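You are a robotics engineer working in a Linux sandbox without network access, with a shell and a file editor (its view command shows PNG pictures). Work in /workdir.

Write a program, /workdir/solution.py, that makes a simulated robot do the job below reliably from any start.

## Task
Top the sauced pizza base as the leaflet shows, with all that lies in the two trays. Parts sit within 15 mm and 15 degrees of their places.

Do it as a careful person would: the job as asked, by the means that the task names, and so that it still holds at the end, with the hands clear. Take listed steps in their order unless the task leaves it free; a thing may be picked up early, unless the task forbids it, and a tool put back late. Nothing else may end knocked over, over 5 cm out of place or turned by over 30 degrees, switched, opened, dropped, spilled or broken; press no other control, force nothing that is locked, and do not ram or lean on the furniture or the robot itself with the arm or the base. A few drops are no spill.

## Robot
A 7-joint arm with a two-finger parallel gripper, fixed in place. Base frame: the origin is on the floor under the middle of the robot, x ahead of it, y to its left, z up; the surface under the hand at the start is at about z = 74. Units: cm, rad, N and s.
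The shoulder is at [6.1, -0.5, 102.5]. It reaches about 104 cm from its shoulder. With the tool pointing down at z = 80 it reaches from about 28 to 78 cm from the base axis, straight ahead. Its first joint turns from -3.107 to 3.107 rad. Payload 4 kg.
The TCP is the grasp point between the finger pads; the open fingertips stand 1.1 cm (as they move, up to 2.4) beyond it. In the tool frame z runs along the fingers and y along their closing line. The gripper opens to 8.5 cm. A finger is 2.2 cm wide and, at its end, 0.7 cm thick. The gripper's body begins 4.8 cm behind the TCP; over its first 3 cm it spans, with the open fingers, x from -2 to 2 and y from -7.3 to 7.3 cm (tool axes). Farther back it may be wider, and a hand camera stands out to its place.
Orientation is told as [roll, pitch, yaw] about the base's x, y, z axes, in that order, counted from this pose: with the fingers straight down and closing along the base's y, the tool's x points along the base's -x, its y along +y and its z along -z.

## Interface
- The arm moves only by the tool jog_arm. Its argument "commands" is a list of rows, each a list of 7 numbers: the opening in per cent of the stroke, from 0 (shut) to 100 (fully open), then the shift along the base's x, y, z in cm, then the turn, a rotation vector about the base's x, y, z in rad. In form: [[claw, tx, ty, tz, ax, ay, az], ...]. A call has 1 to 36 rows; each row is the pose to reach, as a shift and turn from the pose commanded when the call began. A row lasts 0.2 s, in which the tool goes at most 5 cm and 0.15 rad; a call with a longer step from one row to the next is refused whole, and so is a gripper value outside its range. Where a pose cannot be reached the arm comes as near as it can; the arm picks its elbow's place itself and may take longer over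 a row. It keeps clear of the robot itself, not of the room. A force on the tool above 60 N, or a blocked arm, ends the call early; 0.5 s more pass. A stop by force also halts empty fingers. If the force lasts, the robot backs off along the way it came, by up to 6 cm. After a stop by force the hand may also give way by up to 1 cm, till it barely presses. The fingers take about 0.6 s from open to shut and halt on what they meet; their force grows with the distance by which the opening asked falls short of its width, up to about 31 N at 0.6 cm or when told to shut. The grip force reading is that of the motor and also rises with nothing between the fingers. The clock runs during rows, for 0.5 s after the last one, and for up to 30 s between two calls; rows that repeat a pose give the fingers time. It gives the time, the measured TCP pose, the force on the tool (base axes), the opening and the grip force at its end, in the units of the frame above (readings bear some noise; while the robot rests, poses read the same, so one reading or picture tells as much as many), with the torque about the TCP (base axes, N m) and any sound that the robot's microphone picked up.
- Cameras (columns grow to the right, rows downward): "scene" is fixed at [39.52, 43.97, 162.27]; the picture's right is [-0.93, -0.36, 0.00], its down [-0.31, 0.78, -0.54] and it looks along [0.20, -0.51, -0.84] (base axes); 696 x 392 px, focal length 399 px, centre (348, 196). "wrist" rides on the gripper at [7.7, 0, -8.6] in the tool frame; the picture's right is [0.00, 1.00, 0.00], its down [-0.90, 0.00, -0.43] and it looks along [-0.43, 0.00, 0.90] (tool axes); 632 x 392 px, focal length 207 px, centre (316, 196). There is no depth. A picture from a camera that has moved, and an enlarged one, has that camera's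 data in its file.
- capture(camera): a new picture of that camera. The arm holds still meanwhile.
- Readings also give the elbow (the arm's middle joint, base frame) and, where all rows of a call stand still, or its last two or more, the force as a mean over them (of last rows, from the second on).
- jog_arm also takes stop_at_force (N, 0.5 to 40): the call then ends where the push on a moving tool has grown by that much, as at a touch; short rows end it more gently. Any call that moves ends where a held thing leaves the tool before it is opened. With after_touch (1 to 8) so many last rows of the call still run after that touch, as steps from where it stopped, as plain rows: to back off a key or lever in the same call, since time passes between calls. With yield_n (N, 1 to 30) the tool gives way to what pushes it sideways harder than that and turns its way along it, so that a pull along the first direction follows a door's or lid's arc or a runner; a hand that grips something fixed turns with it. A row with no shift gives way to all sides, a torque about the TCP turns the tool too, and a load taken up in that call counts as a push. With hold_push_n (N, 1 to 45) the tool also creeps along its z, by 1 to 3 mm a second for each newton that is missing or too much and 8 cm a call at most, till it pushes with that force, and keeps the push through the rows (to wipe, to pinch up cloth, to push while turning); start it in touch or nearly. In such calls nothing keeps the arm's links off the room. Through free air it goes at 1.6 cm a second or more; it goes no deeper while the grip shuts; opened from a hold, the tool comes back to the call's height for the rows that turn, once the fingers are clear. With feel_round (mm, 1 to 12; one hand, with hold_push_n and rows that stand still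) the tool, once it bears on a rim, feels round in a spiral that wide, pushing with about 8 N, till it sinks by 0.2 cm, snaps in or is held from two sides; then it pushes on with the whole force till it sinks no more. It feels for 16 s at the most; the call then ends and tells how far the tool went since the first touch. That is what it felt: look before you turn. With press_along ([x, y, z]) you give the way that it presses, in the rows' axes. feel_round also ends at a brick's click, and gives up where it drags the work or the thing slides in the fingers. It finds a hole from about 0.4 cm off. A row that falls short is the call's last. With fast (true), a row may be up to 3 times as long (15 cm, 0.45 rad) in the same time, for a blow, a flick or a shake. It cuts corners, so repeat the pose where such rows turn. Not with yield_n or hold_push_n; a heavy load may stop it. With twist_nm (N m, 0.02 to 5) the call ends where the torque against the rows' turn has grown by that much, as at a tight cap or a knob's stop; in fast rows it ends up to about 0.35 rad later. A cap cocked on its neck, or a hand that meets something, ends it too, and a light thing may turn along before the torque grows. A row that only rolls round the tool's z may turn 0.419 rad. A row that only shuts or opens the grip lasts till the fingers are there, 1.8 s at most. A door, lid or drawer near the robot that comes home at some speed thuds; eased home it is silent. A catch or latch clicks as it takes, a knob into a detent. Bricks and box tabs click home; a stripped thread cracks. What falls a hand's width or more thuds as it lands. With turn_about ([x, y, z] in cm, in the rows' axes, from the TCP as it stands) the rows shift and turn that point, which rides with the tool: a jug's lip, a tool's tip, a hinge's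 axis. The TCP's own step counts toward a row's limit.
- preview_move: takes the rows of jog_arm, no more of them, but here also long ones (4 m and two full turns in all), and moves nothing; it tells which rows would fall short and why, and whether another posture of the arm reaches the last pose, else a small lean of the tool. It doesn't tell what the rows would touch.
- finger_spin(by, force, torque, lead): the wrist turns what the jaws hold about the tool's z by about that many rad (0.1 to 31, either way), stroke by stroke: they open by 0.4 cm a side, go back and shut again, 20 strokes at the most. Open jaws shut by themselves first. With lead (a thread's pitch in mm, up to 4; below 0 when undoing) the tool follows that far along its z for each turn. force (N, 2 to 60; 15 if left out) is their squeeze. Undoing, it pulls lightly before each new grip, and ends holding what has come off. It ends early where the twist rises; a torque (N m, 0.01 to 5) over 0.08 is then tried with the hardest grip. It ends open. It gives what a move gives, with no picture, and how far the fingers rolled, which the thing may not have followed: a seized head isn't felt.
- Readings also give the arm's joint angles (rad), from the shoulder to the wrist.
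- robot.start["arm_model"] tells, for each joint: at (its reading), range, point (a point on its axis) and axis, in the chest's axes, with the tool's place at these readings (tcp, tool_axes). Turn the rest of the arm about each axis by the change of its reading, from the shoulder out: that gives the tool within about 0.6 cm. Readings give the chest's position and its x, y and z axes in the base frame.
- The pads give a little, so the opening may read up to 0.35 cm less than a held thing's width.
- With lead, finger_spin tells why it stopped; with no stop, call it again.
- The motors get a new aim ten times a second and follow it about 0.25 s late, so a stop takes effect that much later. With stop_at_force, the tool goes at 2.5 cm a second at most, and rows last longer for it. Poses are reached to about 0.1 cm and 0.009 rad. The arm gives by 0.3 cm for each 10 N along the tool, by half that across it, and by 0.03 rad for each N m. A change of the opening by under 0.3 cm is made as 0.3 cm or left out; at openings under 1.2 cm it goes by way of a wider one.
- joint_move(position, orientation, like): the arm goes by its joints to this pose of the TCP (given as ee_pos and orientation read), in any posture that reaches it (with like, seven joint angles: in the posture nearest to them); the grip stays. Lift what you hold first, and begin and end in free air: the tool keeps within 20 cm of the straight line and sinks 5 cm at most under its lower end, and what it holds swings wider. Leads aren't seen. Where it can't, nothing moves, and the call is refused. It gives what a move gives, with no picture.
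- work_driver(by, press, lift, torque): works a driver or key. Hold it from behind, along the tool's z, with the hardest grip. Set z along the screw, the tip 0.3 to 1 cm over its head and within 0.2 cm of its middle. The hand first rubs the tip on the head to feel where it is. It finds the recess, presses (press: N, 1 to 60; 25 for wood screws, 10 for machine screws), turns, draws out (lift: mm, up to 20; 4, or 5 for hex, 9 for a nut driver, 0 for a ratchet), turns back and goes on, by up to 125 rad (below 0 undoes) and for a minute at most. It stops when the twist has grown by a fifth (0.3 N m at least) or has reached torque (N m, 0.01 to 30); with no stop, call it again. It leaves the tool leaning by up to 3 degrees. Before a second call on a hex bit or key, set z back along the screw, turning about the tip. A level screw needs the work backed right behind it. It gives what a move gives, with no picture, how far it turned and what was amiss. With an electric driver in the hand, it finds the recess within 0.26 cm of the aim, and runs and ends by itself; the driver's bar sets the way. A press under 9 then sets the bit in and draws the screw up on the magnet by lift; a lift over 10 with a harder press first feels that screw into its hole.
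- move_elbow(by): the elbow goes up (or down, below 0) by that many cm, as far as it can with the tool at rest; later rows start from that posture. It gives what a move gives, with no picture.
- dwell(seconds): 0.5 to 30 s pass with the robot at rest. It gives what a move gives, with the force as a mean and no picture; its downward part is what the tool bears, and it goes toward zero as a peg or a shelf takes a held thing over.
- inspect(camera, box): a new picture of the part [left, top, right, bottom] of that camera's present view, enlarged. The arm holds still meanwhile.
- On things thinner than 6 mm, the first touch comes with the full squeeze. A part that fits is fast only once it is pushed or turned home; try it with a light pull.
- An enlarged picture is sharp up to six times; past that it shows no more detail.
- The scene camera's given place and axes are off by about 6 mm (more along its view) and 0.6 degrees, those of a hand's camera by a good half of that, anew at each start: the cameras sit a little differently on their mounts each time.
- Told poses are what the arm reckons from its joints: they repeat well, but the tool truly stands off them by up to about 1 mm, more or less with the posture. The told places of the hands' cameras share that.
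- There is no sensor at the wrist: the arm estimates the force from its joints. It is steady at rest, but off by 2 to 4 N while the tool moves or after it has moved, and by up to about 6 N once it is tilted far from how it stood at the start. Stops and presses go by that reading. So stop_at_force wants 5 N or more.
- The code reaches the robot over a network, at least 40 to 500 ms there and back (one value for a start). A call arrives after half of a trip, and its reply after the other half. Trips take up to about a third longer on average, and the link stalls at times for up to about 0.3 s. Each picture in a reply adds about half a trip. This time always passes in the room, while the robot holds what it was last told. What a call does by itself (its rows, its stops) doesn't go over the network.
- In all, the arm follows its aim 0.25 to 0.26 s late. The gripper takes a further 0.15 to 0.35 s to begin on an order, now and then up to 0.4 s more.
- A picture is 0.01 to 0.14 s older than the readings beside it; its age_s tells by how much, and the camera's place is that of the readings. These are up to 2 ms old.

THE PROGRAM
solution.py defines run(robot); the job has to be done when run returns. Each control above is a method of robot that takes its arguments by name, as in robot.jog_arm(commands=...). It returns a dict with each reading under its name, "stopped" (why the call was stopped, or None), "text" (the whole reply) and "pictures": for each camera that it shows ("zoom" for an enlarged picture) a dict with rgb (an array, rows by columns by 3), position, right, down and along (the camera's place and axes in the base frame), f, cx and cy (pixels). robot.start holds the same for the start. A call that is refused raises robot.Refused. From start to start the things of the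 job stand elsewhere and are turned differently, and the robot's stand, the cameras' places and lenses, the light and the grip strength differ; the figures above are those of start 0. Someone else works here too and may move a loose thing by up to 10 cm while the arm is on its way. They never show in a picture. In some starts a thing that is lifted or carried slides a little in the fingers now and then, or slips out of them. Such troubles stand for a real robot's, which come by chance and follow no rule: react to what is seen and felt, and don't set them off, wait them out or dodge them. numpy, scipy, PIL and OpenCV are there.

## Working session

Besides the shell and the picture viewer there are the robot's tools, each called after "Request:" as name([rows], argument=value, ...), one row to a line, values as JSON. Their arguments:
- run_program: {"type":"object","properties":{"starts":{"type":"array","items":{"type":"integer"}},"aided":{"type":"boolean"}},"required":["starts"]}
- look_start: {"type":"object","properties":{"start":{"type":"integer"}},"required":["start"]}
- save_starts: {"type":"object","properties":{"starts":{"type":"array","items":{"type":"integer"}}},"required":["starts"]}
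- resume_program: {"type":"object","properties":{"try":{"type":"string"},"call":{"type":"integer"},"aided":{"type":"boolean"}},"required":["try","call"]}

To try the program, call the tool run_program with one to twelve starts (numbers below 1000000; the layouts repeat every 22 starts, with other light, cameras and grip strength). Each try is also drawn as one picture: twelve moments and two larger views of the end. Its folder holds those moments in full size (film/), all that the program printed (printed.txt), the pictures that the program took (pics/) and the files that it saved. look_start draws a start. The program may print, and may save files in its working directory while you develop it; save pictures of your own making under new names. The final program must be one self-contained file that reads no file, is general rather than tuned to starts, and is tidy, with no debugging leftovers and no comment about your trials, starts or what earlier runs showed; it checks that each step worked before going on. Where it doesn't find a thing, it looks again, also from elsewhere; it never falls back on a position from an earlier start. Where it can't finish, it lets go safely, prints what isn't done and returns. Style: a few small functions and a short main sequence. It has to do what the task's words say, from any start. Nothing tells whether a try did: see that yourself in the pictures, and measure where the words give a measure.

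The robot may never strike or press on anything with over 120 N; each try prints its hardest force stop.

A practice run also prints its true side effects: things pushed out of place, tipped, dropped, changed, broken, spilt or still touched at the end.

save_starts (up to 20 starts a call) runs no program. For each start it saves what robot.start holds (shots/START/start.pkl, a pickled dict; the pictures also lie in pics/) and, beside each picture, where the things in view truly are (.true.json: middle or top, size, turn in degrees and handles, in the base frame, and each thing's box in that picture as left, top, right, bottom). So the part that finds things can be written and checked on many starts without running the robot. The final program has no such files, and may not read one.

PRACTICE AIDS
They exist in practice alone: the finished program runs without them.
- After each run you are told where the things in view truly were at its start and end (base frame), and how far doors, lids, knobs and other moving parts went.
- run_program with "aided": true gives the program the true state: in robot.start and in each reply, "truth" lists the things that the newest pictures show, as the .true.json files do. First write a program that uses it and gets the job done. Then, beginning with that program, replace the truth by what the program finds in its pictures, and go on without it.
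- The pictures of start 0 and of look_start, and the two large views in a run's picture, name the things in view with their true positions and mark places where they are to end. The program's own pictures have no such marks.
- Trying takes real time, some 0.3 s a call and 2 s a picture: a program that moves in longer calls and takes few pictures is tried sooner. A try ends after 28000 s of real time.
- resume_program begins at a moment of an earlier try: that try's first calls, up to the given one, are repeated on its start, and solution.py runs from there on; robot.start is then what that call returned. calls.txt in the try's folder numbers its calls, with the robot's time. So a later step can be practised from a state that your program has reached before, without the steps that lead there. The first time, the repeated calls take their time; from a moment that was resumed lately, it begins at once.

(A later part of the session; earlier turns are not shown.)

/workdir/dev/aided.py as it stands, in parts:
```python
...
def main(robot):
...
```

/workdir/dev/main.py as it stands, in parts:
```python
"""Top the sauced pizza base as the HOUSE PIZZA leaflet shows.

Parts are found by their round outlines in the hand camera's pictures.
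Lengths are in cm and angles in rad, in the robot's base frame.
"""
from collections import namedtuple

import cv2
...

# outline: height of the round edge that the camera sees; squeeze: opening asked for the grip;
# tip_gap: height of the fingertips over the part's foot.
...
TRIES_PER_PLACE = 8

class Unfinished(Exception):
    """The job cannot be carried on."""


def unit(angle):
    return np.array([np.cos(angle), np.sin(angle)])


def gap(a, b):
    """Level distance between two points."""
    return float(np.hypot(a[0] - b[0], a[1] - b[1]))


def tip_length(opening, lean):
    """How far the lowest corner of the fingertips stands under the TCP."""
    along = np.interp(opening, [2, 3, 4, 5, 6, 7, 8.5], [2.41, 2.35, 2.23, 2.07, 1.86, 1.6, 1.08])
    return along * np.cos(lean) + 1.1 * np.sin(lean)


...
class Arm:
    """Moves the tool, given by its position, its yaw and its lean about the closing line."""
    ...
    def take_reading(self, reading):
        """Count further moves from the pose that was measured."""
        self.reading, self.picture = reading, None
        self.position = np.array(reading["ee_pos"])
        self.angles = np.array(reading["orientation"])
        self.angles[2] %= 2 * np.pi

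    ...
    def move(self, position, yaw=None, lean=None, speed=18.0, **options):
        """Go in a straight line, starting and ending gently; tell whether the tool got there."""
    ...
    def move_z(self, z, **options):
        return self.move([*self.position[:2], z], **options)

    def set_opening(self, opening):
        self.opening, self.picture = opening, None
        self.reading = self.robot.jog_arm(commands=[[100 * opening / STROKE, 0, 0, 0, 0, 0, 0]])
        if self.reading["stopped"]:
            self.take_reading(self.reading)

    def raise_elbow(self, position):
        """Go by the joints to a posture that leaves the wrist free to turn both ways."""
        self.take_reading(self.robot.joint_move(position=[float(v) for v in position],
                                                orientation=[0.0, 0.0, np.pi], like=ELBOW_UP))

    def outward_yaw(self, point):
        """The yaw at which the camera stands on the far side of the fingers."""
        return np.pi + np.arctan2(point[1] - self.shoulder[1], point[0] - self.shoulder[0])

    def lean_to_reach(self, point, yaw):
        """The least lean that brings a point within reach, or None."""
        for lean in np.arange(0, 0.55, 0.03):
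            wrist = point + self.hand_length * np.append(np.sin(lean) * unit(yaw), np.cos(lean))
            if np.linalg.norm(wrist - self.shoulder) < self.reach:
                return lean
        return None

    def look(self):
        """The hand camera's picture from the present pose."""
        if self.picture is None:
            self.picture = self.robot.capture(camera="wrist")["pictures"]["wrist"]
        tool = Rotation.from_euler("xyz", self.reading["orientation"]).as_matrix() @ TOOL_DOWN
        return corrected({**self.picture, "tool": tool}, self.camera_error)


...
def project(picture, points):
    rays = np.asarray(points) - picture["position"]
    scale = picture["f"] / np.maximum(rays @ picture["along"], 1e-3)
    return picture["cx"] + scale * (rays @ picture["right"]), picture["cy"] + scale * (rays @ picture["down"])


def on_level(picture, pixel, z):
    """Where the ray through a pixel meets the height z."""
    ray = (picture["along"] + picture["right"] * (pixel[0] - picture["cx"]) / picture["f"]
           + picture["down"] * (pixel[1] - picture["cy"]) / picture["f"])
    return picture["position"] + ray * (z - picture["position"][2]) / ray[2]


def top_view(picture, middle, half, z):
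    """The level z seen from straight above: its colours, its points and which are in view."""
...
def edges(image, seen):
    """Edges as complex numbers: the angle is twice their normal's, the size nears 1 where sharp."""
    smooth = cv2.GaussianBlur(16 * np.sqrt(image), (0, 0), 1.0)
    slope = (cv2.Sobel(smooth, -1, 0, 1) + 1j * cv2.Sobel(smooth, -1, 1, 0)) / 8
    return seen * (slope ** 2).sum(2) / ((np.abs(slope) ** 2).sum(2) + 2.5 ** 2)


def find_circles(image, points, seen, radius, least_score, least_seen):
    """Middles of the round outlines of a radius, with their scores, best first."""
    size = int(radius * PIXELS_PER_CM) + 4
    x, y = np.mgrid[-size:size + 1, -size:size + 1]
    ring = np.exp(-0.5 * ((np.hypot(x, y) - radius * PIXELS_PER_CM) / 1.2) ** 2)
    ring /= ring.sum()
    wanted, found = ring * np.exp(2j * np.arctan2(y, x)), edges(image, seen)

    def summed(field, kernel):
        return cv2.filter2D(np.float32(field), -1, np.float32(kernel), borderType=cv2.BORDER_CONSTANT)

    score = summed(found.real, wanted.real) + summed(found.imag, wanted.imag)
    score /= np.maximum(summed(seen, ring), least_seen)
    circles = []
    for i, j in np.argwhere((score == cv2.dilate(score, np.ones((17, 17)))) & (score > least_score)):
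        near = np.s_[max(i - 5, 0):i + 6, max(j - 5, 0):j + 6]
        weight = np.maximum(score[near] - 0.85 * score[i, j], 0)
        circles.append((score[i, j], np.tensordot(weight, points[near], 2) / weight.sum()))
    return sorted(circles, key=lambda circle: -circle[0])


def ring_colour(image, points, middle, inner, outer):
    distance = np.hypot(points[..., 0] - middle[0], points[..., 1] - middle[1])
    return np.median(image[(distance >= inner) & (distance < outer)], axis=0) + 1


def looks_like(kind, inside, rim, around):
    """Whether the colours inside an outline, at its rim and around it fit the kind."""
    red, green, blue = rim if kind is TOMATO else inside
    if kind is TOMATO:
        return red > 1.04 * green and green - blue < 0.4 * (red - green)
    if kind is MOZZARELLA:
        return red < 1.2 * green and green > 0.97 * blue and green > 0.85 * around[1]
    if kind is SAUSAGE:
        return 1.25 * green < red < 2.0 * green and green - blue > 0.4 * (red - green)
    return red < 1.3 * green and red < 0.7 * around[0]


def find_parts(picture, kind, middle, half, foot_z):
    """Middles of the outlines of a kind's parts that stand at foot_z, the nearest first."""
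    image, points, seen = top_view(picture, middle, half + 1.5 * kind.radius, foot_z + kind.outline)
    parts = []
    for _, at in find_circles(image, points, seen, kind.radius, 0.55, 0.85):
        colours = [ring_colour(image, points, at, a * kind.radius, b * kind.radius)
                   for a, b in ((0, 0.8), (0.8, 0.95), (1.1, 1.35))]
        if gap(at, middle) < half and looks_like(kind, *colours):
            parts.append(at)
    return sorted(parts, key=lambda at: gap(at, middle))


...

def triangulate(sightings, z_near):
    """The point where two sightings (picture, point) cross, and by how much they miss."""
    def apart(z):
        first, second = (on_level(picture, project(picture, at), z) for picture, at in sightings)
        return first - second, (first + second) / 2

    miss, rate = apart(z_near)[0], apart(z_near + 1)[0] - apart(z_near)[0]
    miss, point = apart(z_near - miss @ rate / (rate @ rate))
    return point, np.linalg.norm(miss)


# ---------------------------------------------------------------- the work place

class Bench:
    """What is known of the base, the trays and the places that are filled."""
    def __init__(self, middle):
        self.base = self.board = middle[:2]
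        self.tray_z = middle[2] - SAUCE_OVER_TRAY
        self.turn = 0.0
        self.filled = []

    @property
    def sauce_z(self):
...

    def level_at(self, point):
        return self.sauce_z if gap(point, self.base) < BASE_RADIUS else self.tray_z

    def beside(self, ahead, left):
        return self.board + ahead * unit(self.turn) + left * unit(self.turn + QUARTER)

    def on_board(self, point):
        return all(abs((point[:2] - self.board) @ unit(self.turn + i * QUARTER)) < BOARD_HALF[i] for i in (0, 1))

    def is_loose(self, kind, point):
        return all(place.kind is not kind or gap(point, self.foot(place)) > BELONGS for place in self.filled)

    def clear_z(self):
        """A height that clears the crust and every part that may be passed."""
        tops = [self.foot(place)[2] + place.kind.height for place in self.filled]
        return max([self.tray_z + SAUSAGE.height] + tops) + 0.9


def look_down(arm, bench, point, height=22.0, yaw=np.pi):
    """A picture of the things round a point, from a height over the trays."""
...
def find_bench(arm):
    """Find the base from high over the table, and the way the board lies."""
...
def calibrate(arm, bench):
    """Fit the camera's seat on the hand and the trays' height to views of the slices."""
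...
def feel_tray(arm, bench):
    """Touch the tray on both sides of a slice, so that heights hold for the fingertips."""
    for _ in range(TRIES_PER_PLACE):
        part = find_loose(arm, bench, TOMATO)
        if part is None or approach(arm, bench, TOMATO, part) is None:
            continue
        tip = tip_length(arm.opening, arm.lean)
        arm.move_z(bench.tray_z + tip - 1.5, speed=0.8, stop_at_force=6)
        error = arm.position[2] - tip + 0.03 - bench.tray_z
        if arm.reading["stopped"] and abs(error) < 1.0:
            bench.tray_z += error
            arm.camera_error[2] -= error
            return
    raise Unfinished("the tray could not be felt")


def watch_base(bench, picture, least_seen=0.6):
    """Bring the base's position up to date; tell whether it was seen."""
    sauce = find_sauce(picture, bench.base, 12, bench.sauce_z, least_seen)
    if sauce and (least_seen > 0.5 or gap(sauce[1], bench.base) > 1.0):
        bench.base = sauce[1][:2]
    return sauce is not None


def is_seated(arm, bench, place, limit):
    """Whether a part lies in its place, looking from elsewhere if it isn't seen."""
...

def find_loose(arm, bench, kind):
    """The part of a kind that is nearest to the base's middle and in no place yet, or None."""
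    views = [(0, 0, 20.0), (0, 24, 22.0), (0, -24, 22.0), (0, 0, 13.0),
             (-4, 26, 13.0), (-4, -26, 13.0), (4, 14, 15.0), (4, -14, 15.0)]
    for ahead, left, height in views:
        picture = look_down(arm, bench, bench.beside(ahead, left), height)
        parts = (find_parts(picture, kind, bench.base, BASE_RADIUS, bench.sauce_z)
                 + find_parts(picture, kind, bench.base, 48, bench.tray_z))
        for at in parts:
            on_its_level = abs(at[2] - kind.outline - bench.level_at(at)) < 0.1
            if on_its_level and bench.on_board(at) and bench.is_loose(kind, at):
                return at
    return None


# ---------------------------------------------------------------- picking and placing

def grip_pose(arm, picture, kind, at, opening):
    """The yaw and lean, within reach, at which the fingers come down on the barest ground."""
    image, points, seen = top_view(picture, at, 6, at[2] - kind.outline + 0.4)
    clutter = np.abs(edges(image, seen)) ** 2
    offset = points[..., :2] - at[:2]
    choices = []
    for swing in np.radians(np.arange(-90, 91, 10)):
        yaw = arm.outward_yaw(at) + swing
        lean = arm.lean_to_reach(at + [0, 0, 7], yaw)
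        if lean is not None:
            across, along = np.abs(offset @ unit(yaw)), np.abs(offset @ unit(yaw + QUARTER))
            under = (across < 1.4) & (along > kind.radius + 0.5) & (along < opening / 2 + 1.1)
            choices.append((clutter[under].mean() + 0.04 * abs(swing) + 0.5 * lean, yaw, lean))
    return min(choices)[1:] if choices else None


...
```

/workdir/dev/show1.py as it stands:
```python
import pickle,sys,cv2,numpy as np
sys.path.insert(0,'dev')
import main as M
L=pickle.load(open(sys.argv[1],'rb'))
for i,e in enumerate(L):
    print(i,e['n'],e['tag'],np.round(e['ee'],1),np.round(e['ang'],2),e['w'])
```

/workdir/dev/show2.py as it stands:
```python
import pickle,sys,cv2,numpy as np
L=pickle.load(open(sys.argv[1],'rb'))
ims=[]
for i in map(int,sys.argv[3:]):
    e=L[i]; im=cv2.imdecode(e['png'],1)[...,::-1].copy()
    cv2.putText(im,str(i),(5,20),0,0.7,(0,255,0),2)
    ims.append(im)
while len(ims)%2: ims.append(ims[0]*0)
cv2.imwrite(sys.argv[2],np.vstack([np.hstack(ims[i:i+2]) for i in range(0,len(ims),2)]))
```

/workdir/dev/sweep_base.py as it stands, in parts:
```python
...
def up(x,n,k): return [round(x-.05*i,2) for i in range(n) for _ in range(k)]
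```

```bash
cd /workdir && cp dev/main.py dev/main_v2.py
python - <<'E'
s=open('/workdir/dev/main.py').read()
def rep(a,b):
    global s
    assert s.count(a)==1,(s.count(a),a)
    s=s.replace(a,b)
def between(a,b,new):
    global s
    i=s.index(a); j=s.index(b,i) if b else len(s)
    s=s[:i]+new+s[j:]

between('"""Top the sauced','from collections','''"""Top the sauced pizza base as the HOUSE PIZZA leaflet shows.

Parts are found by their round outlines in the hand camera's pictures. They are soft, so each
is taken with the widest opening at which the fingers just feel it.
Lengths are in cm, angles in rad and forces in N, in the robot's base frame.
"""
''')
between('# outline: height','class Unfinished','''# outline: height of the round edge that the camera sees; wall: height of a side that merges with
# the top in a picture; width: first opening tried for the grip; squeeze: grip force that carries
# the part; tip_gap: height of the fingertips over the part's foot.
Kind = namedtuple("Kind", "name radius height outline wall width squeeze tip_gap")
TOMATO = Kind("tomato slice", 2.5, 1.0, 1.0, 0.0, 5.04, 0.8, 0.28)
MOZZARELLA = Kind("mozzarella slice", 1.75, 1.2, 1.2, 0.0, 3.54, 0.5, 0.3)
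SAUSAGE = Kind("sausage ball", 1.5, 2.6, 1.65, 0.0, 3.08, 0.5, 0.7)
OLIVE = Kind("olive half", 1.02, 1.2, 0.6, 1.2, 2.08, 0.45, 0.3)

# The leaflet's steps. A place lies at a distance and bearing from the base's middle and at a
# level over the sauce; "jaws" is the bearing of the closing line that leaves the fingers room.
Place = namedtuple("Place", "kind distance bearing level jaws")
QUARTER = np.pi / 2
STACKS = [(d, i * QUARTER) for d, i in ((7.2, 3), (0.0, 0.5), (7.2, 2), (7.2, 0), (7.2, 1))]
STEPS = (
    [Place(TOMATO, d, b, 0.0, b + QUARTER) for d, b in STACKS],
    [Place(MOZZARELLA, d, -b, TOMATO.height, b + QUARTER) for d, b in STACKS],
    [Place(SAUSAGE, 8.0, i * QUARTER, 0.0, i * QUARTER) for i in (0.5, 1.5, 3.5, 2.5)],
    [Place(OLIVE, 0.0, 0.0, TOMATO.height + MOZZARELLA.height, QUARTER)],
)

SAUCE_RADIUS, BASE_RADIUS = 10.65, 12.1
SAUCE_OVER_TRAY = 0.7
BOARD_HALF = (16.0, 42.0)
STROKE = 8.5
PIXELS_PER_CM = 10
TOOL_DOWN = np.diag([-1.0, 1.0, -1.0])
ELBOW_UP = [0.0, 0.5, 0.0, 1.5, 0.0, 1.2, 0.0]
TOUCH = 6.0
SEATED, BELONGS = 0.75, 1.3
TRIES = 8


''')
between('    def raise_elbow','    def outward_yaw','''    def feels(self, force):
        """Whether the grip force, which flickers, is at least this on average."""
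        forces = [self.reading["grasp_force"]]
        if forces[0] < force / 3:
            return False
        forces += [self.robot.dwell(seconds=0.5)["grasp_force"] for _ in range(2)]
        return np.mean(forces) >= force

    def raise_elbow(self, position):
        """Go by the joints to a posture that leaves the wrist free to turn both ways."""
        try:
            self.take_reading(self.robot.joint_move(position=[float(v) for v in position],
                                                    orientation=[0.0, 0.0, np.pi], like=ELBOW_UP))
        except self.robot.Refused:
            self.move(position, np.pi, 0.0)

''')
between('def find_circles','    def summed','''def find_circles(image, points, seen, radius, least_score, least_seen, smear=(0.0, 0.0)):
    """Scores and middles, best first, of the circles of a radius, drawn out both ways by `smear`."""
    length, way = np.hypot(*smear), np.exp(1j * np.arctan2(smear[1], smear[0]))
    size = int((radius + length) * PIXELS_PER_CM) + 4
    x, y = np.mgrid[-size:size + 1, -size:size + 1] / PIXELS_PER_CM
    spoke = x + 1j * y
    spoke -= way * np.clip((spoke / way).real, -length, length)
    ring = np.exp(-0.5 * ((np.abs(spoke) - radius) / 0.12) ** 2)
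    ring /= ring.sum()
    wanted, found = ring * np.exp(2j * np.angle(spoke)), edges(image, seen)

''')
rep("rim if kind is TOMATO else inside","rim if kind in (TOMATO, MOZZARELLA) else inside")
rep('''    parts = []
    for _, at in find_circles(image, points, seen, kind.radius, 0.55, 0.85):''','''    sight_line = points.mean((0, 1)) - picture["position"]
    smear = kind.wall / 2 * sight_line[:2] / sight_line[2]
    parts = []
    for _, at in find_circles(image, points, seen, kind.radius, 0.55, 0.85, smear):''')
between('def triangulate','# ---------------------------------------------------------------- the work','''def sight(picture, kind, at, half):
    """The picture with the part nearest to a guess, which may be off in height too; or None."""
    for rise in (0.0, 1.0, 2.0, -1.0):
        parts = find_parts(picture, kind, at, half, at[2] - kind.outline + rise)
        if parts:
            return picture, parts[0]
    return None


def triangulate(first, second):
    """The point where two sightings cross, or None if they miss each other."""
    def apart(z):
        one, other = (on_level(picture, project(picture, at), z) for picture, at in (first, second))
        return one - other, (one + other) / 2

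    z = first[1][2]
    miss, rate = apart(z)[0], apart(z + 1)[0] - apart(z)[0]
    miss, point = apart(z - miss @ rate / (rate @ rate))
    return point if np.linalg.norm(miss) < 0.4 else None


''')
rep("        self.filled = []\n","        self.filled = []\n        self.failed_grips = []\n")
between('    def level_at','    def beside','''    def levels_at(self, point):
        """The heights at which a part may lie flat round a point, the likeliest first."""
        if gap(point, self.base) > BASE_RADIUS:
            return [self.tray_z]
        return [self.sauce_z + step[0].level for step in (STEPS[0], STEPS[1], STEPS[3])]

''')
between('    def is_loose','    def clear_z','''    def is_loose(self, kind, picture, at):
        """Whether a part that a picture shows is none of those that lie in their places."""
        feet = [self.foot(place) for place in self.filled if place.kind is kind]
        return all(gap(on_level(picture, project(picture, at), foot[2] + kind.outline), foot) > BELONGS
                   for foot in feet)

''')
rep('''    for _ in range(TRIES_PER_PLACE):
        part = find_loose(arm, bench, TOMATO)''','''    for _ in range(TRIES):
        part = find_loose(arm, bench, TOMATO)''')
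rep("speed=0.8, stop_at_force=6)","speed=0.8, stop_at_force=TOUCH)")
between('def find_loose','# ---------------------------------------------------------------- picking','''def find_loose(arm, bench, kind):
    """The part of a kind that is nearest to the base's middle and in no place yet, or None."""
    views = [(0, 0, 20.0), (0, 24, 22.0), (0, -24, 22.0), (0, 0, 13.0), (-4, 26, 13.0),
             (-4, -26, 13.0), (4, 14, 15.0), (4, -14, 15.0), (-8, 0, 15.0), (4, 32, 15.0), (4, -32, 15.0)]
    for ahead, left, height in views:
        spot = bench.beside(ahead, left)
        picture = look_down(arm, bench, spot, height)
        parts = [at for level in [bench.tray_z] + bench.levels_at(bench.base)
                 for at in find_parts(picture, kind, spot, 45 if level == bench.tray_z else 25, level)
                 if level in bench.levels_at(at) and bench.on_board(at) and bench.is_loose(kind, picture, at)]
        if parts:
            return min(parts, key=lambda at: gap(at, bench.base) + at[2])
    return None


''')
between('def grip_pose',None,'''def grip_pose(arm, bench, kind, picture, at):
    """The yaw and lean, within reach, at which the fingers come down on the barest ground."""
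    image, points, seen = top_view(picture, at, 6, at[2] - kind.outline + 0.4)
    clutter = np.abs(edges(image, seen)) ** 2
    offset = points[..., :2] - at[:2]
    failed = [yaw for point, yaw in bench.failed_grips if gap(point, at) < 1.5]
    choices = []
    for swing in np.radians(np.arange(-90, 91, 10)):
        yaw = arm.outward_yaw(at) + swing
        lean = arm.lean_to_reach(at + [0, 0, 8], yaw)
        if lean is not None:
            across, along = np.abs(offset @ unit(yaw)), np.abs(offset @ unit(yaw + QUARTER))
            under = (across < 1.4) & (along > kind.radius + 0.5) & (along < arm.opening / 2 + 1.1)
            repeats = sum(abs(np.sin(yaw - other)) < 0.4 for other in failed)
            choices.append((clutter[under].mean() + 0.04 * abs(swing) + 0.5 * lean + 0.2 * repeats, yaw, lean))
    return min(choices)[1:] if choices else None


def approach(arm, bench, kind, at):
    """Bring the open fingers just over a part; give the middle of its foot, or None."""
    arm.opening = 2 * kind.radius + 1.3
    hover_z = bench.clear_z() + 5
    yaw = arm.outward_yaw(at)
    spot = np.append(at[:2] + 6.5 * unit(yaw), hover_z)
    arm.move(spot, yaw, arm.lean_to_reach(spot, yaw) or 0.0)
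    from_above = sight(arm.look(), kind, at, 3.0)
    pose = from_above and grip_pose(arm, bench, kind, *from_above)
    if not pose or not arm.move([*from_above[1][:2], hover_z], *pose):
        return None
    aslant = sight(arm.look(), kind, from_above[1], 2.2)
    rough = aslant and triangulate(from_above, aslant)
    if rough is None or not -1.0 < rough[2] - kind.outline - bench.tray_z < 4.0:
        return None
    over = rough + [0, 0, kind.height - kind.outline + 0.8 + tip_length(arm.opening, arm.lean)]
    if not arm.move(over, speed=2.5, stop_at_force=TOUCH):
        return None
    close = sight(arm.look(), kind, rough, 1.0)
    at = close and triangulate(from_above, close)
    if at is None or np.linalg.norm(at - rough) > 0.8:
        return None
    foot = at - [0, 0, kind.outline]
    foot[2] = next((level for level in bench.levels_at(foot) if abs(level - foot[2]) < 0.3), foot[2])
    return foot


def grip(arm, kind):
    """Close the fingers to a slightly smaller opening each time, till they just hold the part.

    The jaws make no small changes, so they open between two tries.
    """
    for opening in kind.width - np.arange(0, 0.55, 0.02):
        arm.set_opening(opening)
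        if arm.feels(kind.squeeze):
            return True
        arm.set_opening(opening + 0.5)
    return False


def holds(arm, kind, drop):
    """Whether the part is in the hand, its foot `drop` under the TCP: felt, or else seen."""
    return arm.feels(0.3) or bool(find_parts(arm.look(), kind, arm.position, 1.2, arm.position[2] - drop))


def carry(arm, kind, drop, foot, yaw=None, speed=12.0):
    """Bring the held part's foot to a point; tell whether it is still in the hand there."""
    for _ in range(4):
        arrived = arm.move(np.add(foot, [0, 0, drop]), yaw, speed=speed)
        if not holds(arm, kind, drop):
            return False
        if arrived:
            return True
    return False


def pick(arm, bench, kind, at):
    """Grip a part and lift it; give how far its foot hangs under the TCP, or None."""
    foot = approach(arm, bench, kind, at)
    if foot is None:
        return None
    drop = kind.tip_gap + tip_length(kind.width, arm.lean)
    arm.move([*foot[:2], arm.position[2]])
    if not arm.move(foot + [0, 0, drop], speed=1.2, stop_at_force=TOUCH):
        arm.move_z(arm.position[2] + 0.35)
        too_high = arm.position[2] - foot[2] - drop
        if too_high > 0.4:
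            return None
        drop += too_high
    if grip(arm, kind) and carry(arm, kind, drop, [*foot[:2], max(bench.clear_z(), foot[2] + 1)], speed=5.0):
        return drop
    return None


def put(arm, bench, place, drop):
    """Carry the held part over its place and lower it; tell whether it got there in the hand."""
    yaw = place.jaws + bench.turn + QUARTER
    yaw += np.pi * round((np.pi + 0.05 * (arm.yaw - np.pi) - yaw) / np.pi)
    for _ in range(3):
        foot = bench.foot(place)
        if not carry(arm, place.kind, drop, [*foot[:2], max(bench.clear_z(), arm.position[2] - drop)], yaw):
            return False
        watch_base(bench, arm.look(), least_seen=0.25)
        if gap(foot, bench.foot(place)) < 0.1:
            break
    for _ in range(2):
        arm.move_z(foot[2] + drop + 0.08, speed=2.0, stop_at_force=TOUCH)
        if "left the tool" not in str(arm.reading["stopped"]):
            break
    return True


def let_go(arm, bench, kind):
    """Open the fingers and draw them straight up."""
    arm.set_opening(max(arm.opening, 2 * kind.radius + 1.0))
    if arm.position[2] < bench.clear_z() + 4:
        arm.move_z(bench.clear_z() + 5, speed=8.0)


def fill(arm, bench, place):
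    """Put a part into a place; tell whether it was seen to lie there."""
    for _ in range(TRIES):
        at = find_loose(arm, bench, place.kind)
        if at is None:
            break
        drop = pick(arm, bench, place.kind, at)
        if drop is None:
            bench.failed_grips.append((at, arm.yaw))
        lowered = drop is not None and put(arm, bench, place, drop)
        let_go(arm, bench, place.kind)
        if lowered and is_seated(arm, bench, place, SEATED):
            bench.filled.append(place)
            return True
    return False


def mend(arm, bench):
    """Look over all that is placed, and put back what has left its place."""
    for place in list(bench.filled):
        if not is_seated(arm, bench, place, BELONGS):
            bench.filled.remove(place)
            fill(arm, bench, place)


def report(filled):
    missing = Counter(place.kind.name for step in STEPS for place in step if place not in filled)
    for name, count in missing.items():
        print(f"Not done: {count} x {name} not in place.")
    if not missing:
        print("The pizza is topped.")


def run(robot):
    arm = Arm(robot)
    try:
        bench = find_bench(arm)
        calibrate(arm, bench)
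        feel_tray(arm, bench)
    except Unfinished as reason:
        print(f"Not begun: {reason}.")
        report([])
        return
    for step in STEPS:
        if not all(fill(arm, bench, place) for place in step):
            break
        mend(arm, bench)
    report(bench.filled)
''')
rep("from collections import namedtuple","from collections import Counter, namedtuple")
open('/workdir/dev/main.py','w').write(s)
E
cat dev/ev2.py; python dev/show1.py runs/013_start6/log.pkl | tail -22
```

```text
import pickle,sys,cv2,numpy as np
sys.path.insert(0,'dev')
import main as M
np.set_printoptions(precision=2,suppress=True,linewidth=200)
L=pickle.load(open(sys.argv[1],'rb'))
def pic(e): return {**e['pic'],'rgb':cv2.imdecode(e['png'],1)}
for i,e in enumerate(L):
    if not e['tag'].startswith('approach'): continue
    p=pic(e)
    for kind in (M.SAUSAGE,M.OLIVE):
        for t in e['truth']:
            if kind.name in t['name']:
                c=np.array(t['centre'][:2]+[t['foot_top_z'][0]])
                if M.gap(c,e['ee'])>7.5 or abs(e['w']-2*kind.radius-1.3)>.01: continue
                o=[]
                for out in ((1.0,1.3,1.6,1.9) if kind is M.SAUSAGE else (0,.2,.4,.7)):
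                    im,pts,seen=M.top_view(p,c,4,c[2]+out)
                    r=M.find_circles(im,pts,seen,kind.radius,.3,.85)
                    r=[x for x in r if M.gap(x[1],c)<1.5]
                    u=M.unit(e['ang'][2]); v=M.unit(e['ang'][2]+np.pi/2)
                    o.append('%.1f: %.2f %s'%(out,r[0][0],np.array([(r[0][1]-c)[:2]@u,(r[0][1]-c)[:2]@v])) if r else '-')
                print(i,kind.name[:3],'%.1f'%M.gap(c,e['ee']),' | '.join(o))
75 278 approach/g [66.3 26.8 80.2] [0.   0.   4.26] 3.46
76 287 look_down/find_loose [53.9 -4.1 95.9] [0.   0.   3.14] 3.16
77 289 approach/g [60.3 23.4 83.4] [0.   0.   3.55] 3.46
78 292 approach/g [66.3 26.8 80.2] [0.   0.   4.26] 3.46
79 301 look_down/find_loose [53.9 -4.1 95.9] [0.   0.   3.14] 3.16
80 303 approach/g [60.3 23.4 83.4] [0.   0.   3.55] 3.46
81 306 approach/g [66.3 26.8 80.2] [0.   0.   4.26] 3.46
82 315 look_down/find_loose [53.9 -4.1 95.9] [0.   0.   3.14] 3.16
83 317 approach/g [60.3 23.4 83.4] [0.   0.   3.55] 3.46
84 320 approach/g [66.3 26.8 80.2] [0.   0.   4.26] 3.46
85 329 look_down/find_loose [53.9 -4.1 95.9] [0.   0.   3.14] 3.16
86 331 approach/g [60.3 23.4 83.4] [0.   0.   3.55] 3.46
87 334 approach/g [66.3 26.8 80.2] [0.   0.   4.26] 3.46
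88 343 look_down/find_loose [53.9 -4.1 95.9] [0.   0.   3.14] 3.16
89 345 approach/g [60.3 23.5 83.4] [0.   0.   3.55] 3.46
90 348 approach/g [66.3 26.8 80.2] [0.   0.   4.26] 3.46
91 357 look_down/find_loose [53.9 -4.1 95.9] [0.   0.   3.14] 3.16
92 359 approach/g [60.7 25.2 83.4] [0.   0.   3.58] 3.46
93 362 approach/g [66.3 26.8 80.2] [0.   0.   4.26] 3.46
94 371 look_down/find_loose [53.9 -4.1 95.9] [0.   0.   3.14] 3.16
95 373 approach/g [60.4 23.5 83.4] [0.   0.   3.55] 3.46
96 376 approach/g [66.3 26.8 80.2] [0.   0.   4.26] 3.46
```

```bash
cd /workdir && cat > dev/ev3.py <<'E'
import pickle,sys,cv2,numpy as np
sys.path.insert(0,'dev')
import main as M
np.set_printoptions(precision=2,suppress=True,linewidth=200)
def pic(e): return {**e['pic'],'rgb':cv2.imdecode(e['png'],1)}
for f in sys.argv[1:]:
  L=pickle.load(open(f,'rb')); print(f); n=0
  for i,e in enumerate(L):
    if not e['truth']: continue
    kind=M.OLIVE
    if abs(e['w']-3.46)>.01 and not (e['w']<2): continue
    p=pic(e)
    for t in e['truth']:
            if kind.name in t['name']:
                c=np.array(t['centre'][:2]+[t['foot_top_z'][0]])
                n+=1
                if n>5: continue
                o=[]
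                for rad in (.98,1.02,1.06,1.1):
                    im,pts,seen=M.top_view(p,c,4,c[2]+.6)
                    sl=pts.mean((0,1))-p['position']
                    r=M.find_circles(im,pts,seen,rad,.3,.85,.6*sl[:2]/sl[2])
                    r=[x for x in r if M.gap(x[1],c)<1.5]
                    u=M.unit(e['ang'][2]); v=M.unit(e['ang'][2]+np.pi/2)
                    o.append('%.2f %s'%(r[0][0],np.array([(r[0][1]-c)[:2]@u,(r[0][1]-c)[:2]@v])) if r else '-')
                print(i,e['tag'][:12],'%.1f'%M.gap(c,e['ee']),' | '.join(o))
E
ls runs/*/log.pkl; python dev/ev3.py runs/011_start0/log.pkl runs/013_start{3,5,6}/log.pkl
```

```text
runs/006_start0/log.pkl
runs/006_start1/log.pkl
runs/006_start2/log.pkl
runs/011_start0/log.pkl
runs/013_start3/log.pkl
runs/013_start5/log.pkl
runs/013_start6/log.pkl
runs/013_start7/log.pkl
runs/011_start0/log.pkl
92 approach/g 7.4 0.96 [0.22 0.05] | 0.97 [0.21 0.05] | 0.97 [0.21 0.05] | 0.96 [0.21 0.05]
93 approach/g 0.2 0.88 [0.19 0.13] | 0.90 [0.19 0.12] | 0.90 [0.18 0.12] | 0.88 [0.16 0.12]
95 approach/g 7.4 0.92 [0.22 0.06] | 0.92 [0.21 0.06] | 0.90 [0.21 0.06] | 0.88 [0.21 0.07]
96 approach/g 0.2 0.87 [0.16 0.13] | 0.84 [0.15 0.13] | 0.80 [0.14 0.15] | 0.76 [0.11 0.2 ]
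98 approach/g 7.4 0.92 [0.24 0.07] | 0.92 [0.24 0.08] | 0.90 [0.24 0.08] | 0.88 [0.24 0.09]
runs/013_start3/log.pkl
81 approach/g 7.1 0.92 [ 0.06 -0.1 ] | 0.94 [ 0.05 -0.1 ] | 0.95 [ 0.04 -0.1 ] | 0.95 [ 0.04 -0.09]
82 approach/g 0.1 0.79 [ 0.07 -0.07] | 0.84 [ 0.07 -0.06] | 0.86 [ 0.06 -0.06] | 0.84 [ 0.05 -0.07]
83 put/fill 0.2 0.61 [ 0.17 -0.03] | 0.59 [ 0.11 -0.03] | 0.56 [ 0.08 -0.03] | 0.55 [ 0.98 -0.01]
runs/013_start5/log.pkl
78 approach/g 7.1 0.95 [ 0.1  -0.07] | 0.96 [ 0.1  -0.06] | 0.97 [ 0.09 -0.05] | 0.96 [ 0.09 -0.05]
79 approach/g 0.1 0.69 [-0.08 -0.07] | 0.75 [ 0.09 -0.02] | 0.79 [ 0.12 -0.01] | 0.80 [ 0.1  -0.01]
80 put/fill 0.1 0.59 [ 0.21 -0.  ] | 0.58 [ 0.18 -0.  ] | 0.59 [0.71 0.03] | 0.60 [0.79 0.04]
runs/013_start6/log.pkl
74 approach/g 6.9 0.93 [ 0.13 -0.04] | 0.95 [ 0.13 -0.03] | 0.96 [ 0.12 -0.02] | 0.95 [ 0.12 -0.02]
75 approach/g 0.1 0.74 [ 0.24 -0.02] | 0.80 [ 0.24 -0.01] | 0.84 [ 0.22 -0.01] | 0.85 [ 0.2  -0.01]
77 approach/g 7.0 0.93 [ 0.12 -0.04] | 0.95 [ 0.12 -0.03] | 0.96 [ 0.11 -0.02] | 0.96 [ 0.11 -0.02]
78 approach/g 0.1 0.73 [ 0.24 -0.02] | 0.79 [ 0.25 -0.01] | 0.83 [ 0.23 -0.02] | 0.84 [ 0.21 -0.02]
80 approach/g 6.9 0.94 [ 0.1  -0.05] | 0.95 [ 0.1  -0.04] | 0.96 [ 0.09 -0.03] | 0.96 [ 0.08 -0.03]
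```

```bash
cd /workdir && sed -i 's/Kind("olive half", 1.02,/Kind("olive half", 1.06,/' dev/main.py && cat > dev/ev4.py <<'E'
import pickle,sys,cv2,numpy as np,time
sys.path.insert(0,'dev')
import main as M
np.set_printoptions(precision=2,suppress=True,linewidth=200)
def pic(e): return {**e['pic'],'rgb':cv2.imdecode(e['png'],1)}
K=(M.TOMATO,M.MOZZARELLA,M.SAUSAGE,M.OLIVE)
for f in sys.argv[1:]:
  L=pickle.load(open(f,'rb')); fp=[]; fn=[]; tot=0; T=0; cnt=0
  for i,e in enumerate(L):
    if not e['truth'] or not e['tag'].startswith('look_down') or 'calib' in e['tag']: continue
    b=[t for t in e['truth'] if 'sauced' in t['name']]
    if not b: continue
    bench=M.Bench(np.array(b[0]['centre'][:2]+[76.55])); p=pic(e)
    spot=e['ee'][:2]-4*M.unit(e['ang'][2])
    for kind in K:
        t0=time.time()
        parts=[at for level in [bench.tray_z]+bench.levels_at(bench.base) for at in M.find_parts(p,kind,spot,45 if level==bench.tray_z else 25,level) if level in bench.levels_at(at) and bench.on_board(at)]
        T+=time.time()-t0; cnt+=1
        tr=[np.array(t['centre'][:2]+[t['foot_top_z'][0]+kind.outline]) for t in e['truth'] if kind.name in t['name']]
        d=lambda at,c: M.gap(M.on_level(p,M.project(p,at),c[2]),c)
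        for at in parts:
            if all(d(at,c)>1 for c in tr): fp.append((i,kind.name[:3],np.round(at-[*bench.base,bench.tray_z+kind.outline],1)))
        for c in tr:
            tot+=1
            if M.gap(c,bench.base)<12 and not M.find_parts(p,kind,c,.75,c[2]-kind.outline+.05): fn.append((i,kind.name[:3],np.round(c[:2]-bench.base,0)))
            if M.gap(c,bench.base)>12 and all(d(at,c)>1 for at in parts): fn.append((i,kind.name[:3].upper()))
  print(f,tot,'t %.2f'%(T/cnt),'\n FP',len(fp),fp[:10],'\n FN',len(fn),[x for x in fn if len(x)==3][:14],M.Counter(x[1] for x in fn))
E
python dev/ev4.py runs/011_start0/log.pkl runs/013_start{3,5,6,7}/log.pkl
```

```text
runs/011_start0/log.pkl 510 t 0.86 
 FP 57 [(6, 'oli', array([ 8.1, 29.7, -0. ])), (9, 'sau', array([  7.7, -30.9,   0. ])), (9, 'oli', array([ 8.1, 29.4,  0. ])), (15, 'sau', array([  7.7, -31. ,   0. ])), (15, 'oli', array([ 8.1, 29.4,  0. ])), (16, 'oli', array([ 8.1, 29.4,  0. ])), (22, 'sau', array([  7.7, -30.9,  -0. ])), (22, 'oli', array([ 8.1, 29.4,  0. ])), (23, 'sau', array([  7.7, -30.9,   0. ])), (23, 'oli', array([ 8.1, 29.4,  0. ]))] 
 FN 38 [] Counter({'SAU': 38})
runs/013_start3/log.pkl 315 t 0.78 
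 FP 18 [(6, 'oli', array([ 8.2, 28.8,  0. ])), (9, 'oli', array([ 8.3, 29.5,  0. ])), (14, 'oli', array([ 8.3, 29.5, -0. ])), (19, 'oli', array([ 8.3, 29.5, -0. ])), (24, 'oli', array([ 8.3, 29.5, -0. ])), (29, 'oli', array([ 8.3, 29.5, -0. ])), (32, 'oli', array([ 8.3, 29.5,  0. ])), (37, 'oli', array([ 8.3, 29.6,  0. ])), (42, 'oli', array([ 8.3, 29.5, -0. ])), (46, 'oli', array([ 8.3, 29.5, -0. ]))] 
 FN 38 [] Counter({'SAU': 26, 'MOZ': 8, 'TOM': 3, 'OLI': 1})
runs/013_start5/log.pkl 270 t 0.83 
 FP 30 [(6, 'oli', array([ 8.3, 29.4, -0. ])), (9, 'sau', array([  7.9, -31. ,   0. ])), (9, 'oli', array([ 8.3, 29.4,  0. ])), (14, 'sau', array([  7.8, -31. ,   0. ])), (14, 'oli', array([ 8.3, 29.4,  0. ])), (20, 'sau', array([  7.8, -31. ,   0. ])), (20, 'oli', array([ 8.3, 29.4,  0. ])), (25, 'sau', array([  7.8, -31. ,   0. ])), (25, 'oli', array([ 8.3, 29.4,  0. ])), (31, 'sau', array([  7.9, -31.1,   0. ]))] 
 FN 30 [] Counter({'SAU': 30})
runs/013_start6/log.pkl 359 t 0.80 
 FP 40 [(6, 'sau', array([  8.2, -27.6,   0. ])), (6, 'sau', array([  7.9, -31.6,   0. ])), (6, 'sau', array([ -0.2, -34.2,  -0. ])), (6, 'oli', array([ 8.6, 32.1,  0. ])), (9, 'sau', array([  0.1, -31. ,  -0. ])), (9, 'sau', array([  7.8, -31. ,  -0. ])), (9, 'oli', array([ 8.2, 29.5, -0. ])), (14, 'sau', array([  7.8, -31. ,   0. ])), (14, 'oli', array([ 8.3, 29.5,  0. ])), (19, 'sau', array([  7.8, -31.1,   0. ]))] 
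 FN 32 [(69, 'sau', array([6., 6.])), (69, 'sau', array([ 6., -5.]))] Counter({'SAU': 30, 'sau': 2})
runs/013_start7/log.pkl 240 t 0.76 
 FP 19 [(6, 'oli', array([ 8.2, 29.1,  0. ])), (9, 'oli', array([ 8.2, 29.4,  0. ])), (11, 'oli', array([ 8.3, 29.4,  0. ])), (16, 'sau', array([  7.9, -30.9,   0. ])), (16, 'oli', array([ 8.3, 29.4, -0. ])), (22, 'oli', array([ 8.2, 29.4, -0. ])), (27, 'oli', array([ 8.3, 29.4,  0. ])), (32, 'oli', array([ 8.3, 29.4,  0. ])), (37, 'oli', array([ 8.2, 29.4,  0. ])), (41, 'oli', array([ 8.3, 29.4,  0. ]))] 
 FN 16 [] Counter({'SAU': 16})
```

```bash
cd /workdir && cat > dev/ev5.py <<'E'
import pickle,sys,cv2,numpy as np,time
sys.path.insert(0,'dev')
import main as M
np.set_printoptions(precision=2,suppress=True,linewidth=200)
def pic(e): return {**e['pic'],'rgb':cv2.imdecode(e['png'],1)}
K=(M.TOMATO,M.MOZZARELLA,M.SAUSAGE,M.OLIVE)
for f in sys.argv[1:]:
  L=pickle.load(open(f,'rb')); S={}
  for i,e in enumerate(L):
    if not e['truth']: continue
    b=[t for t in e['truth'] if 'sauced' in t['name']]; p=pic(e)
    for kind in K:
        for t in e['truth']:
            if kind.name not in t['name']: continue
            c=np.array(t['centre'][:2]+[t['foot_top_z'][0]])
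            held=M.gap(c,e['ee'])<1 and 1.5<e['ee'][2]-c[2]<3.3
            near=e['tag'].startswith('approach') and M.gap(c,e['ee'])<7.6 and abs(e['w']-2*kind.radius-1.3)<.1 and c[2]<76
            seated=b and e['tag'].startswith('look_down') and M.gap(c,b[0]['centre'])<11 and M.gap(e['ee'],b[0]['centre'])<6
            if not(held or near or seated): continue
            im,pts,seen=M.top_view(p,c,4,c[2]+.05+kind.outline)
            sl=pts.mean((0,1))-p['position']
            r=[x for x in M.find_circles(im,pts,seen,kind.radius,.2,.85,kind.wall/2*sl[:2]/sl[2]) if M.gap(x[1],c)<.75]
            sc=r[0][0] if r else 0; at=r[0][1] if r else c
            col=[M.ring_colour(im,pts,at,a*kind.radius,b_*kind.radius) for a,b_ in ((0,.8),(.8,.95),(1.1,1.35))]
            S.setdefault((kind.name[:3],'held' if held else 'near' if near else 'seat'),[]).append((sc,M.looks_like(kind,*col),i,col))
  print(f)
  for k,v in sorted(S.items()):
    sc=np.array([x[0] for x in v]); bad=[x for x in v if not x[1]]
    print('  ',k,len(v),'min %.2f med %.2f'%(sc.min(),np.median(sc)),'low',int((sc<.55).sum()),'badcol',len(bad),[(x[2],np.round(x[3]).astype(int).tolist()) for x in bad[:1]] or '')
E
python dev/ev5.py runs/011_start0/log.pkl runs/013_start{3,5,6}/log.pkl
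```

```text
runs/011_start0/log.pkl
   ('moz', 'held') 5 min 0.46 med 0.65 low 1 badcol 0 
   ('moz', 'near') 15 min 0.79 med 0.88 low 0 badcol 0 
   ('moz', 'seat') 90 min 0.87 med 0.98 low 0 badcol 0 
   ('oli', 'held') 1 min 0.66 med 0.66 low 0 badcol 0 
   ('oli', 'near') 8 min 0.77 med 0.90 low 0 badcol 0 
   ('oli', 'seat') 1 min 0.86 med 0.86 low 0 badcol 0 
   ('sau', 'held') 1 min 0.58 med 0.58 low 0 badcol 0 
   ('sau', 'near') 10 min 0.75 med 0.85 low 0 badcol 0 
   ('sau', 'seat') 36 min 0.65 med 0.72 low 0 badcol 0 
   ('tom', 'held') 15 min 0.57 med 0.70 low 0 badcol 0 
   ('tom', 'near') 15 min 0.81 med 0.92 low 0 badcol 0 
   ('tom', 'seat') 140 min 0.67 med 0.78 low 0 badcol 0 
runs/013_start3/log.pkl
   ('moz', 'held') 5 min 0.50 med 0.61 low 2 badcol 0 
   ('moz', 'near') 16 min 0.00 med 0.90 low 3 badcol 0 
   ('moz', 'seat') 40 min 0.89 med 0.98 low 0 badcol 0 
   ('oli', 'held') 1 min 0.56 med 0.56 low 0 badcol 0 
   ('oli', 'near') 2 min 0.85 med 0.90 low 0 badcol 0 
   ('oli', 'seat') 1 min 0.78 med 0.78 low 0 badcol 0 
   ('sau', 'held') 4 min 0.37 med 0.42 low 4 badcol 0 
   ('sau', 'near') 12 min 0.00 med 0.75 low 2 badcol 2 [(64, [[34, 31, 29], [36, 31, 29], [37, 33, 32]])]
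   ('sau', 'seat') 14 min 0.60 med 0.73 low 0 badcol 0 
   ('tom', 'held') 12 min 0.66 med 0.76 low 0 badcol 0 
   ('tom', 'near') 16 min 0.78 med 0.94 low 0 badcol 0 
   ('tom', 'seat') 77 min 0.72 med 0.83 low 0 badcol 0 
runs/013_start5/log.pkl
   ('moz', 'held') 5 min 0.58 med 0.64 low 0 badcol 0 
   ('moz', 'near') 17 min 0.00 med 0.90 low 2 badcol 1 [(38, [[28, 27, 27], [37, 35, 35], [66, 65, 61]])]
   ('moz', 'seat') 42 min 0.87 med 0.98 low 0 badcol 0 
   ('oli', 'held') 1 min 0.58 med 0.58 low 0 badcol 0 
   ('oli', 'near') 2 min 0.79 med 0.88 low 0 badcol 0 
   ('oli', 'seat') 1 min 0.94 med 0.94 low 0 badcol 0 
   ('sau', 'held') 4 min 0.40 med 0.44 low 4 badcol 1 [(62, [[61, 37, 28], [41, 26, 20], [99, 54, 46]])]
   ('sau', 'near') 11 min 0.32 med 0.78 low 2 badcol 1 [(61, [[54, 36, 31], [68, 58, 42], [52, 50, 46]])]
   ('sau', 'seat') 14 min 0.65 med 0.74 low 0 badcol 0 
   ('tom', 'held') 12 min 0.65 med 0.77 low 0 badcol 0 
   ('tom', 'near') 15 min 0.81 med 0.94 low 0 badcol 0 
   ('tom', 'seat') 70 min 0.71 med 0.82 low 0 badcol 0 
runs/013_start6/log.pkl
   ('moz', 'held') 5 min 0.45 med 0.59 low 1 badcol 0 
   ('moz', 'near') 15 min 0.79 med 0.88 low 0 badcol 0 
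   ('moz', 'seat') 70 min 0.86 med 0.98 low 0 badcol 0 
   ('oli', 'near') 16 min 0.83 med 0.89 low 0 badcol 8 [(75, [[74, 73, 74], [53, 52, 53], [76, 77, 79]])]
   ('sau', 'held') 4 min 0.37 med 0.44 low 4 badcol 0 
   ('sau', 'near') 10 min 0.72 med 0.78 low 0 badcol 0 
   ('sau', 'seat') 38 min 0.63 med 0.72 low 0 badcol 0 
   ('tom', 'held') 11 min 0.64 med 0.75 low 0 badcol 0 
   ('tom', 'near') 15 min 0.84 med 0.93 low 0 badcol 0 
   ('tom', 'seat') 95 min 0.72 med 0.81 low 0 badcol 0 
```

```bash
cd /workdir && python dev/show2.py runs/013_start6/log.pkl dev/t.png 74 75 69 68 && cat >> dev/ev5.py <<'E'
  for k,v in sorted(S.items()):
    if k[0] in('sau','tom','moz','oli'):
        v=[x for x in v if x[0]>.35]
        c=np.array([x[3][1 if k[0] in('tom','moz') else 0] for x in v]); ar=np.array([x[3][2] for x in v]); rim=np.array([x[3][1] for x in v])
        q=lambda a:'%.2f..%.2f'%(a.min(),a.max())
        print('     ',k,'r/g',q(c[:,0]/c[:,1]),'g/b',q(c[:,1]/c[:,2]),'(g-b)/(r-g)',q((c[:,1]-c[:,2])/(c[:,0]-c[:,1]+1e-6)) if k[0] in('sau','tom') else '','g/ar',q(c[:,1]/ar[:,1]),'rim/ar',q(rim[:,0]/ar[:,0]))
E
python dev/ev5.py runs/011_start0/log.pkl runs/013_start{3,5,6}/log.pkl | grep 'r/g' | sort -s -k1,2
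```

```text
      ('moz', 'held') r/g 1.03..1.06 g/b 1.06..1.09 (g-b)/(r-g)  g/ar 2.01..3.48 rim/ar 1.15..1.46
      ('moz', 'held') r/g 1.01..1.04 g/b 1.06..1.09 (g-b)/(r-g)  g/ar 1.91..3.50 rim/ar 1.15..1.44
      ('moz', 'held') r/g 1.01..1.04 g/b 1.05..1.08 (g-b)/(r-g)  g/ar 1.91..3.52 rim/ar 1.18..1.58
      ('moz', 'held') r/g 1.03..1.10 g/b 1.05..1.07 (g-b)/(r-g)  g/ar 2.08..3.52 rim/ar 1.19..1.63
      ('moz', 'near') r/g 1.01..1.04 g/b 1.04..1.10 (g-b)/(r-g)  g/ar 1.58..2.07 rim/ar 1.62..2.15
      ('moz', 'near') r/g 0.99..1.02 g/b 1.02..1.09 (g-b)/(r-g)  g/ar 1.06..2.55 rim/ar 1.08..2.60
      ('moz', 'near') r/g 1.01..1.03 g/b 1.04..1.09 (g-b)/(r-g)  g/ar 1.61..2.29 rim/ar 1.65..2.35
      ('moz', 'near') r/g 1.01..1.03 g/b 1.06..1.10 (g-b)/(r-g)  g/ar 1.67..2.24 rim/ar 1.72..2.32
      ('moz', 'seat') r/g 1.01..1.07 g/b 1.01..1.07 (g-b)/(r-g)  g/ar 1.39..4.86 rim/ar 1.16..1.58
      ('moz', 'seat') r/g 0.98..1.04 g/b 1.00..1.06 (g-b)/(r-g)  g/ar 1.91..5.33 rim/ar 1.22..1.53
      ('moz', 'seat') r/g 1.00..1.07 g/b 1.02..1.07 (g-b)/(r-g)  g/ar 1.42..5.07 rim/ar 1.13..1.51
      ('moz', 'seat') r/g 1.01..1.05 g/b 1.03..1.07 (g-b)/(r-g)  g/ar 1.47..5.49 rim/ar 1.17..1.58
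      ('oli', 'held') r/g 1.21..1.21 g/b 1.11..1.11 (g-b)/(r-g)  g/ar 0.17..0.17 rim/ar 0.35..0.35
      ('oli', 'held') r/g 1.25..1.25 g/b 1.17..1.17 (g-b)/(r-g)  g/ar 0.08..0.08 rim/ar 0.29..0.29
      ('oli', 'held') r/g 1.25..1.25 g/b 1.07..1.07 (g-b)/(r-g)  g/ar 0.44..0.44 rim/ar 0.37..0.37
      ('oli', 'near') r/g 1.07..1.09 g/b 1.02..1.05 (g-b)/(r-g)  g/ar 0.34..0.49 rim/ar 0.42..0.59
      ('oli', 'near') r/g 1.10..1.11 g/b 1.02..1.04 (g-b)/(r-g)  g/ar 0.35..0.36 rim/ar 0.43..0.47
      ('oli', 'near') r/g 1.04..1.09 g/b 1.02..1.03 (g-b)/(r-g)  g/ar 0.37..0.47 rim/ar 0.43..0.52
      ('oli', 'near') r/g 1.00..1.09 g/b 0.99..1.03 (g-b)/(r-g)  g/ar 0.35..0.94 rim/ar 0.40..0.74
      ('oli', 'seat') r/g 1.04..1.04 g/b 1.03..1.03 (g-b)/(r-g)  g/ar 0.31..0.31 rim/ar 0.62..0.62
      ('oli', 'seat') r/g 1.07..1.07 g/b 1.03..1.03 (g-b)/(r-g)  g/ar 0.29..0.29 rim/ar 0.52..0.52
      ('oli', 'seat') r/g 1.06..1.06 g/b 1.01..1.01 (g-b)/(r-g)  g/ar 0.28..0.28 rim/ar 0.36..0.36
      ('sau', 'held') r/g 1.64..1.64 g/b 1.45..1.45 (g-b)/(r-g) 0.48..0.48 g/ar 0.54..0.54 rim/ar 0.38..0.38
      ('sau', 'held') r/g 1.53..1.67 g/b 1.29..1.43 (g-b)/(r-g) 0.42..0.47 g/ar 0.65..0.77 rim/ar 0.38..0.51
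      ('sau', 'held') r/g 1.60..1.66 g/b 1.32..1.42 (g-b)/(r-g) 0.36..0.49 g/ar 0.62..0.85 rim/ar 0.36..0.43
      ('sau', 'held') r/g 1.51..1.64 g/b 1.27..1.41 (g-b)/(r-g) 0.42..0.45 g/ar 0.53..0.96 rim/ar 0.36..0.56
      ('sau', 'near') r/g 1.57..1.65 g/b 1.41..1.49 (g-b)/(r-g) 0.46..0.54 g/ar 0.50..0.66 rim/ar 0.63..0.82
      ('sau', 'near') r/g 1.54..1.68 g/b 1.40..1.50 (g-b)/(r-g) 0.44..0.54 g/ar 0.57..0.80 rim/ar 0.77..0.98
      ('sau', 'near') r/g 1.52..1.64 g/b 1.37..1.46 (g-b)/(r-g) 0.48..0.54 g/ar 0.54..0.91 rim/ar 0.68..1.19
      ('sau', 'near') r/g 1.57..1.65 g/b 1.37..1.43 (g-b)/(r-g) 0.44..0.50 g/ar 0.47..0.69 rim/ar 0.64..0.94
      ('sau', 'seat') r/g 1.54..1.62 g/b 1.38..1.45 (g-b)/(r-g) 0.49..0.56 g/ar 0.95..2.10 rim/ar 0.66..0.91
      ('sau', 'seat') r/g 1.52..1.56 g/b 1.38..1.43 (g-b)/(r-g) 0.52..0.56 g/ar 0.90..2.22 rim/ar 0.68..0.89
      ('sau', 'seat') r/g 1.51..1.54 g/b 1.37..1.41 (g-b)/(r-g) 0.51..0.55 g/ar 0.95..2.27 rim/ar 0.69..0.95
      ('sau', 'seat') r/g 1.54..1.60 g/b 1.36..1.41 (g-b)/(r-g) 0.47..0.52 g/ar 0.94..2.12 rim/ar 0.62..0.90
      ('tom', 'held') r/g 3.57..6.14 g/b 1.19..2.24 (g-b)/(r-g) 0.06..0.13 g/ar 0.34..0.79 rim/ar 1.27..1.67
      ('tom', 'held') r/g 4.01..5.63 g/b 1.30..2.36 (g-b)/(r-g) 0.08..0.13 g/ar 0.32..0.76 rim/ar 1.22..1.87
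      ('tom', 'held') r/g 4.16..5.87 g/b 1.21..2.16 (g-b)/(r-g) 0.05..0.13 g/ar 0.32..0.78 rim/ar 1.25..2.13
      ('tom', 'held') r/g 4.33..6.16 g/b 1.37..2.09 (g-b)/(r-g) 0.08..0.12 g/ar 0.32..0.75 rim/ar 1.28..2.24
      ('tom', 'near') r/g 2.36..3.95 g/b 1.24..1.65 (g-b)/(r-g) 0.13..0.16 g/ar 0.47..0.81 rim/ar 1.58..2.26
      ('tom', 'near') r/g 2.41..4.31 g/b 1.25..1.80 (g-b)/(r-g) 0.11..0.16 g/ar 0.42..0.77 rim/ar 1.62..2.14
      ('tom', 'near') r/g 2.38..4.30 g/b 1.26..1.69 (g-b)/(r-g) 0.11..0.15 g/ar 0.47..0.77 rim/ar 1.65..2.28
      ('tom', 'near') r/g 2.81..4.45 g/b 1.38..1.62 (g-b)/(r-g) 0.11..0.16 g/ar 0.47..0.81 rim/ar 1.66..2.43
      ('tom', 'seat') r/g 1.19..3.79 g/b 1.00..1.59 (g-b)/(r-g) -0.00..0.16 g/ar 0.82..1.72 rim/ar 1.09..1.49
      ('tom', 'seat') r/g 1.29..3.79 g/b 1.00..1.65 (g-b)/(r-g) -0.01..0.15 g/ar 0.68..1.87 rim/ar 1.08..1.44
      ('tom', 'seat') r/g 1.23..3.90 g/b 1.00..1.59 (g-b)/(r-g) 0.02..0.16 g/ar 0.75..1.75 rim/ar 1.07..1.44
      ('tom', 'seat') r/g 1.22..4.19 g/b 1.00..1.58 (g-b)/(r-g) 0.01..0.14 g/ar 0.75..1.75 rim/ar 1.12..1.51
```

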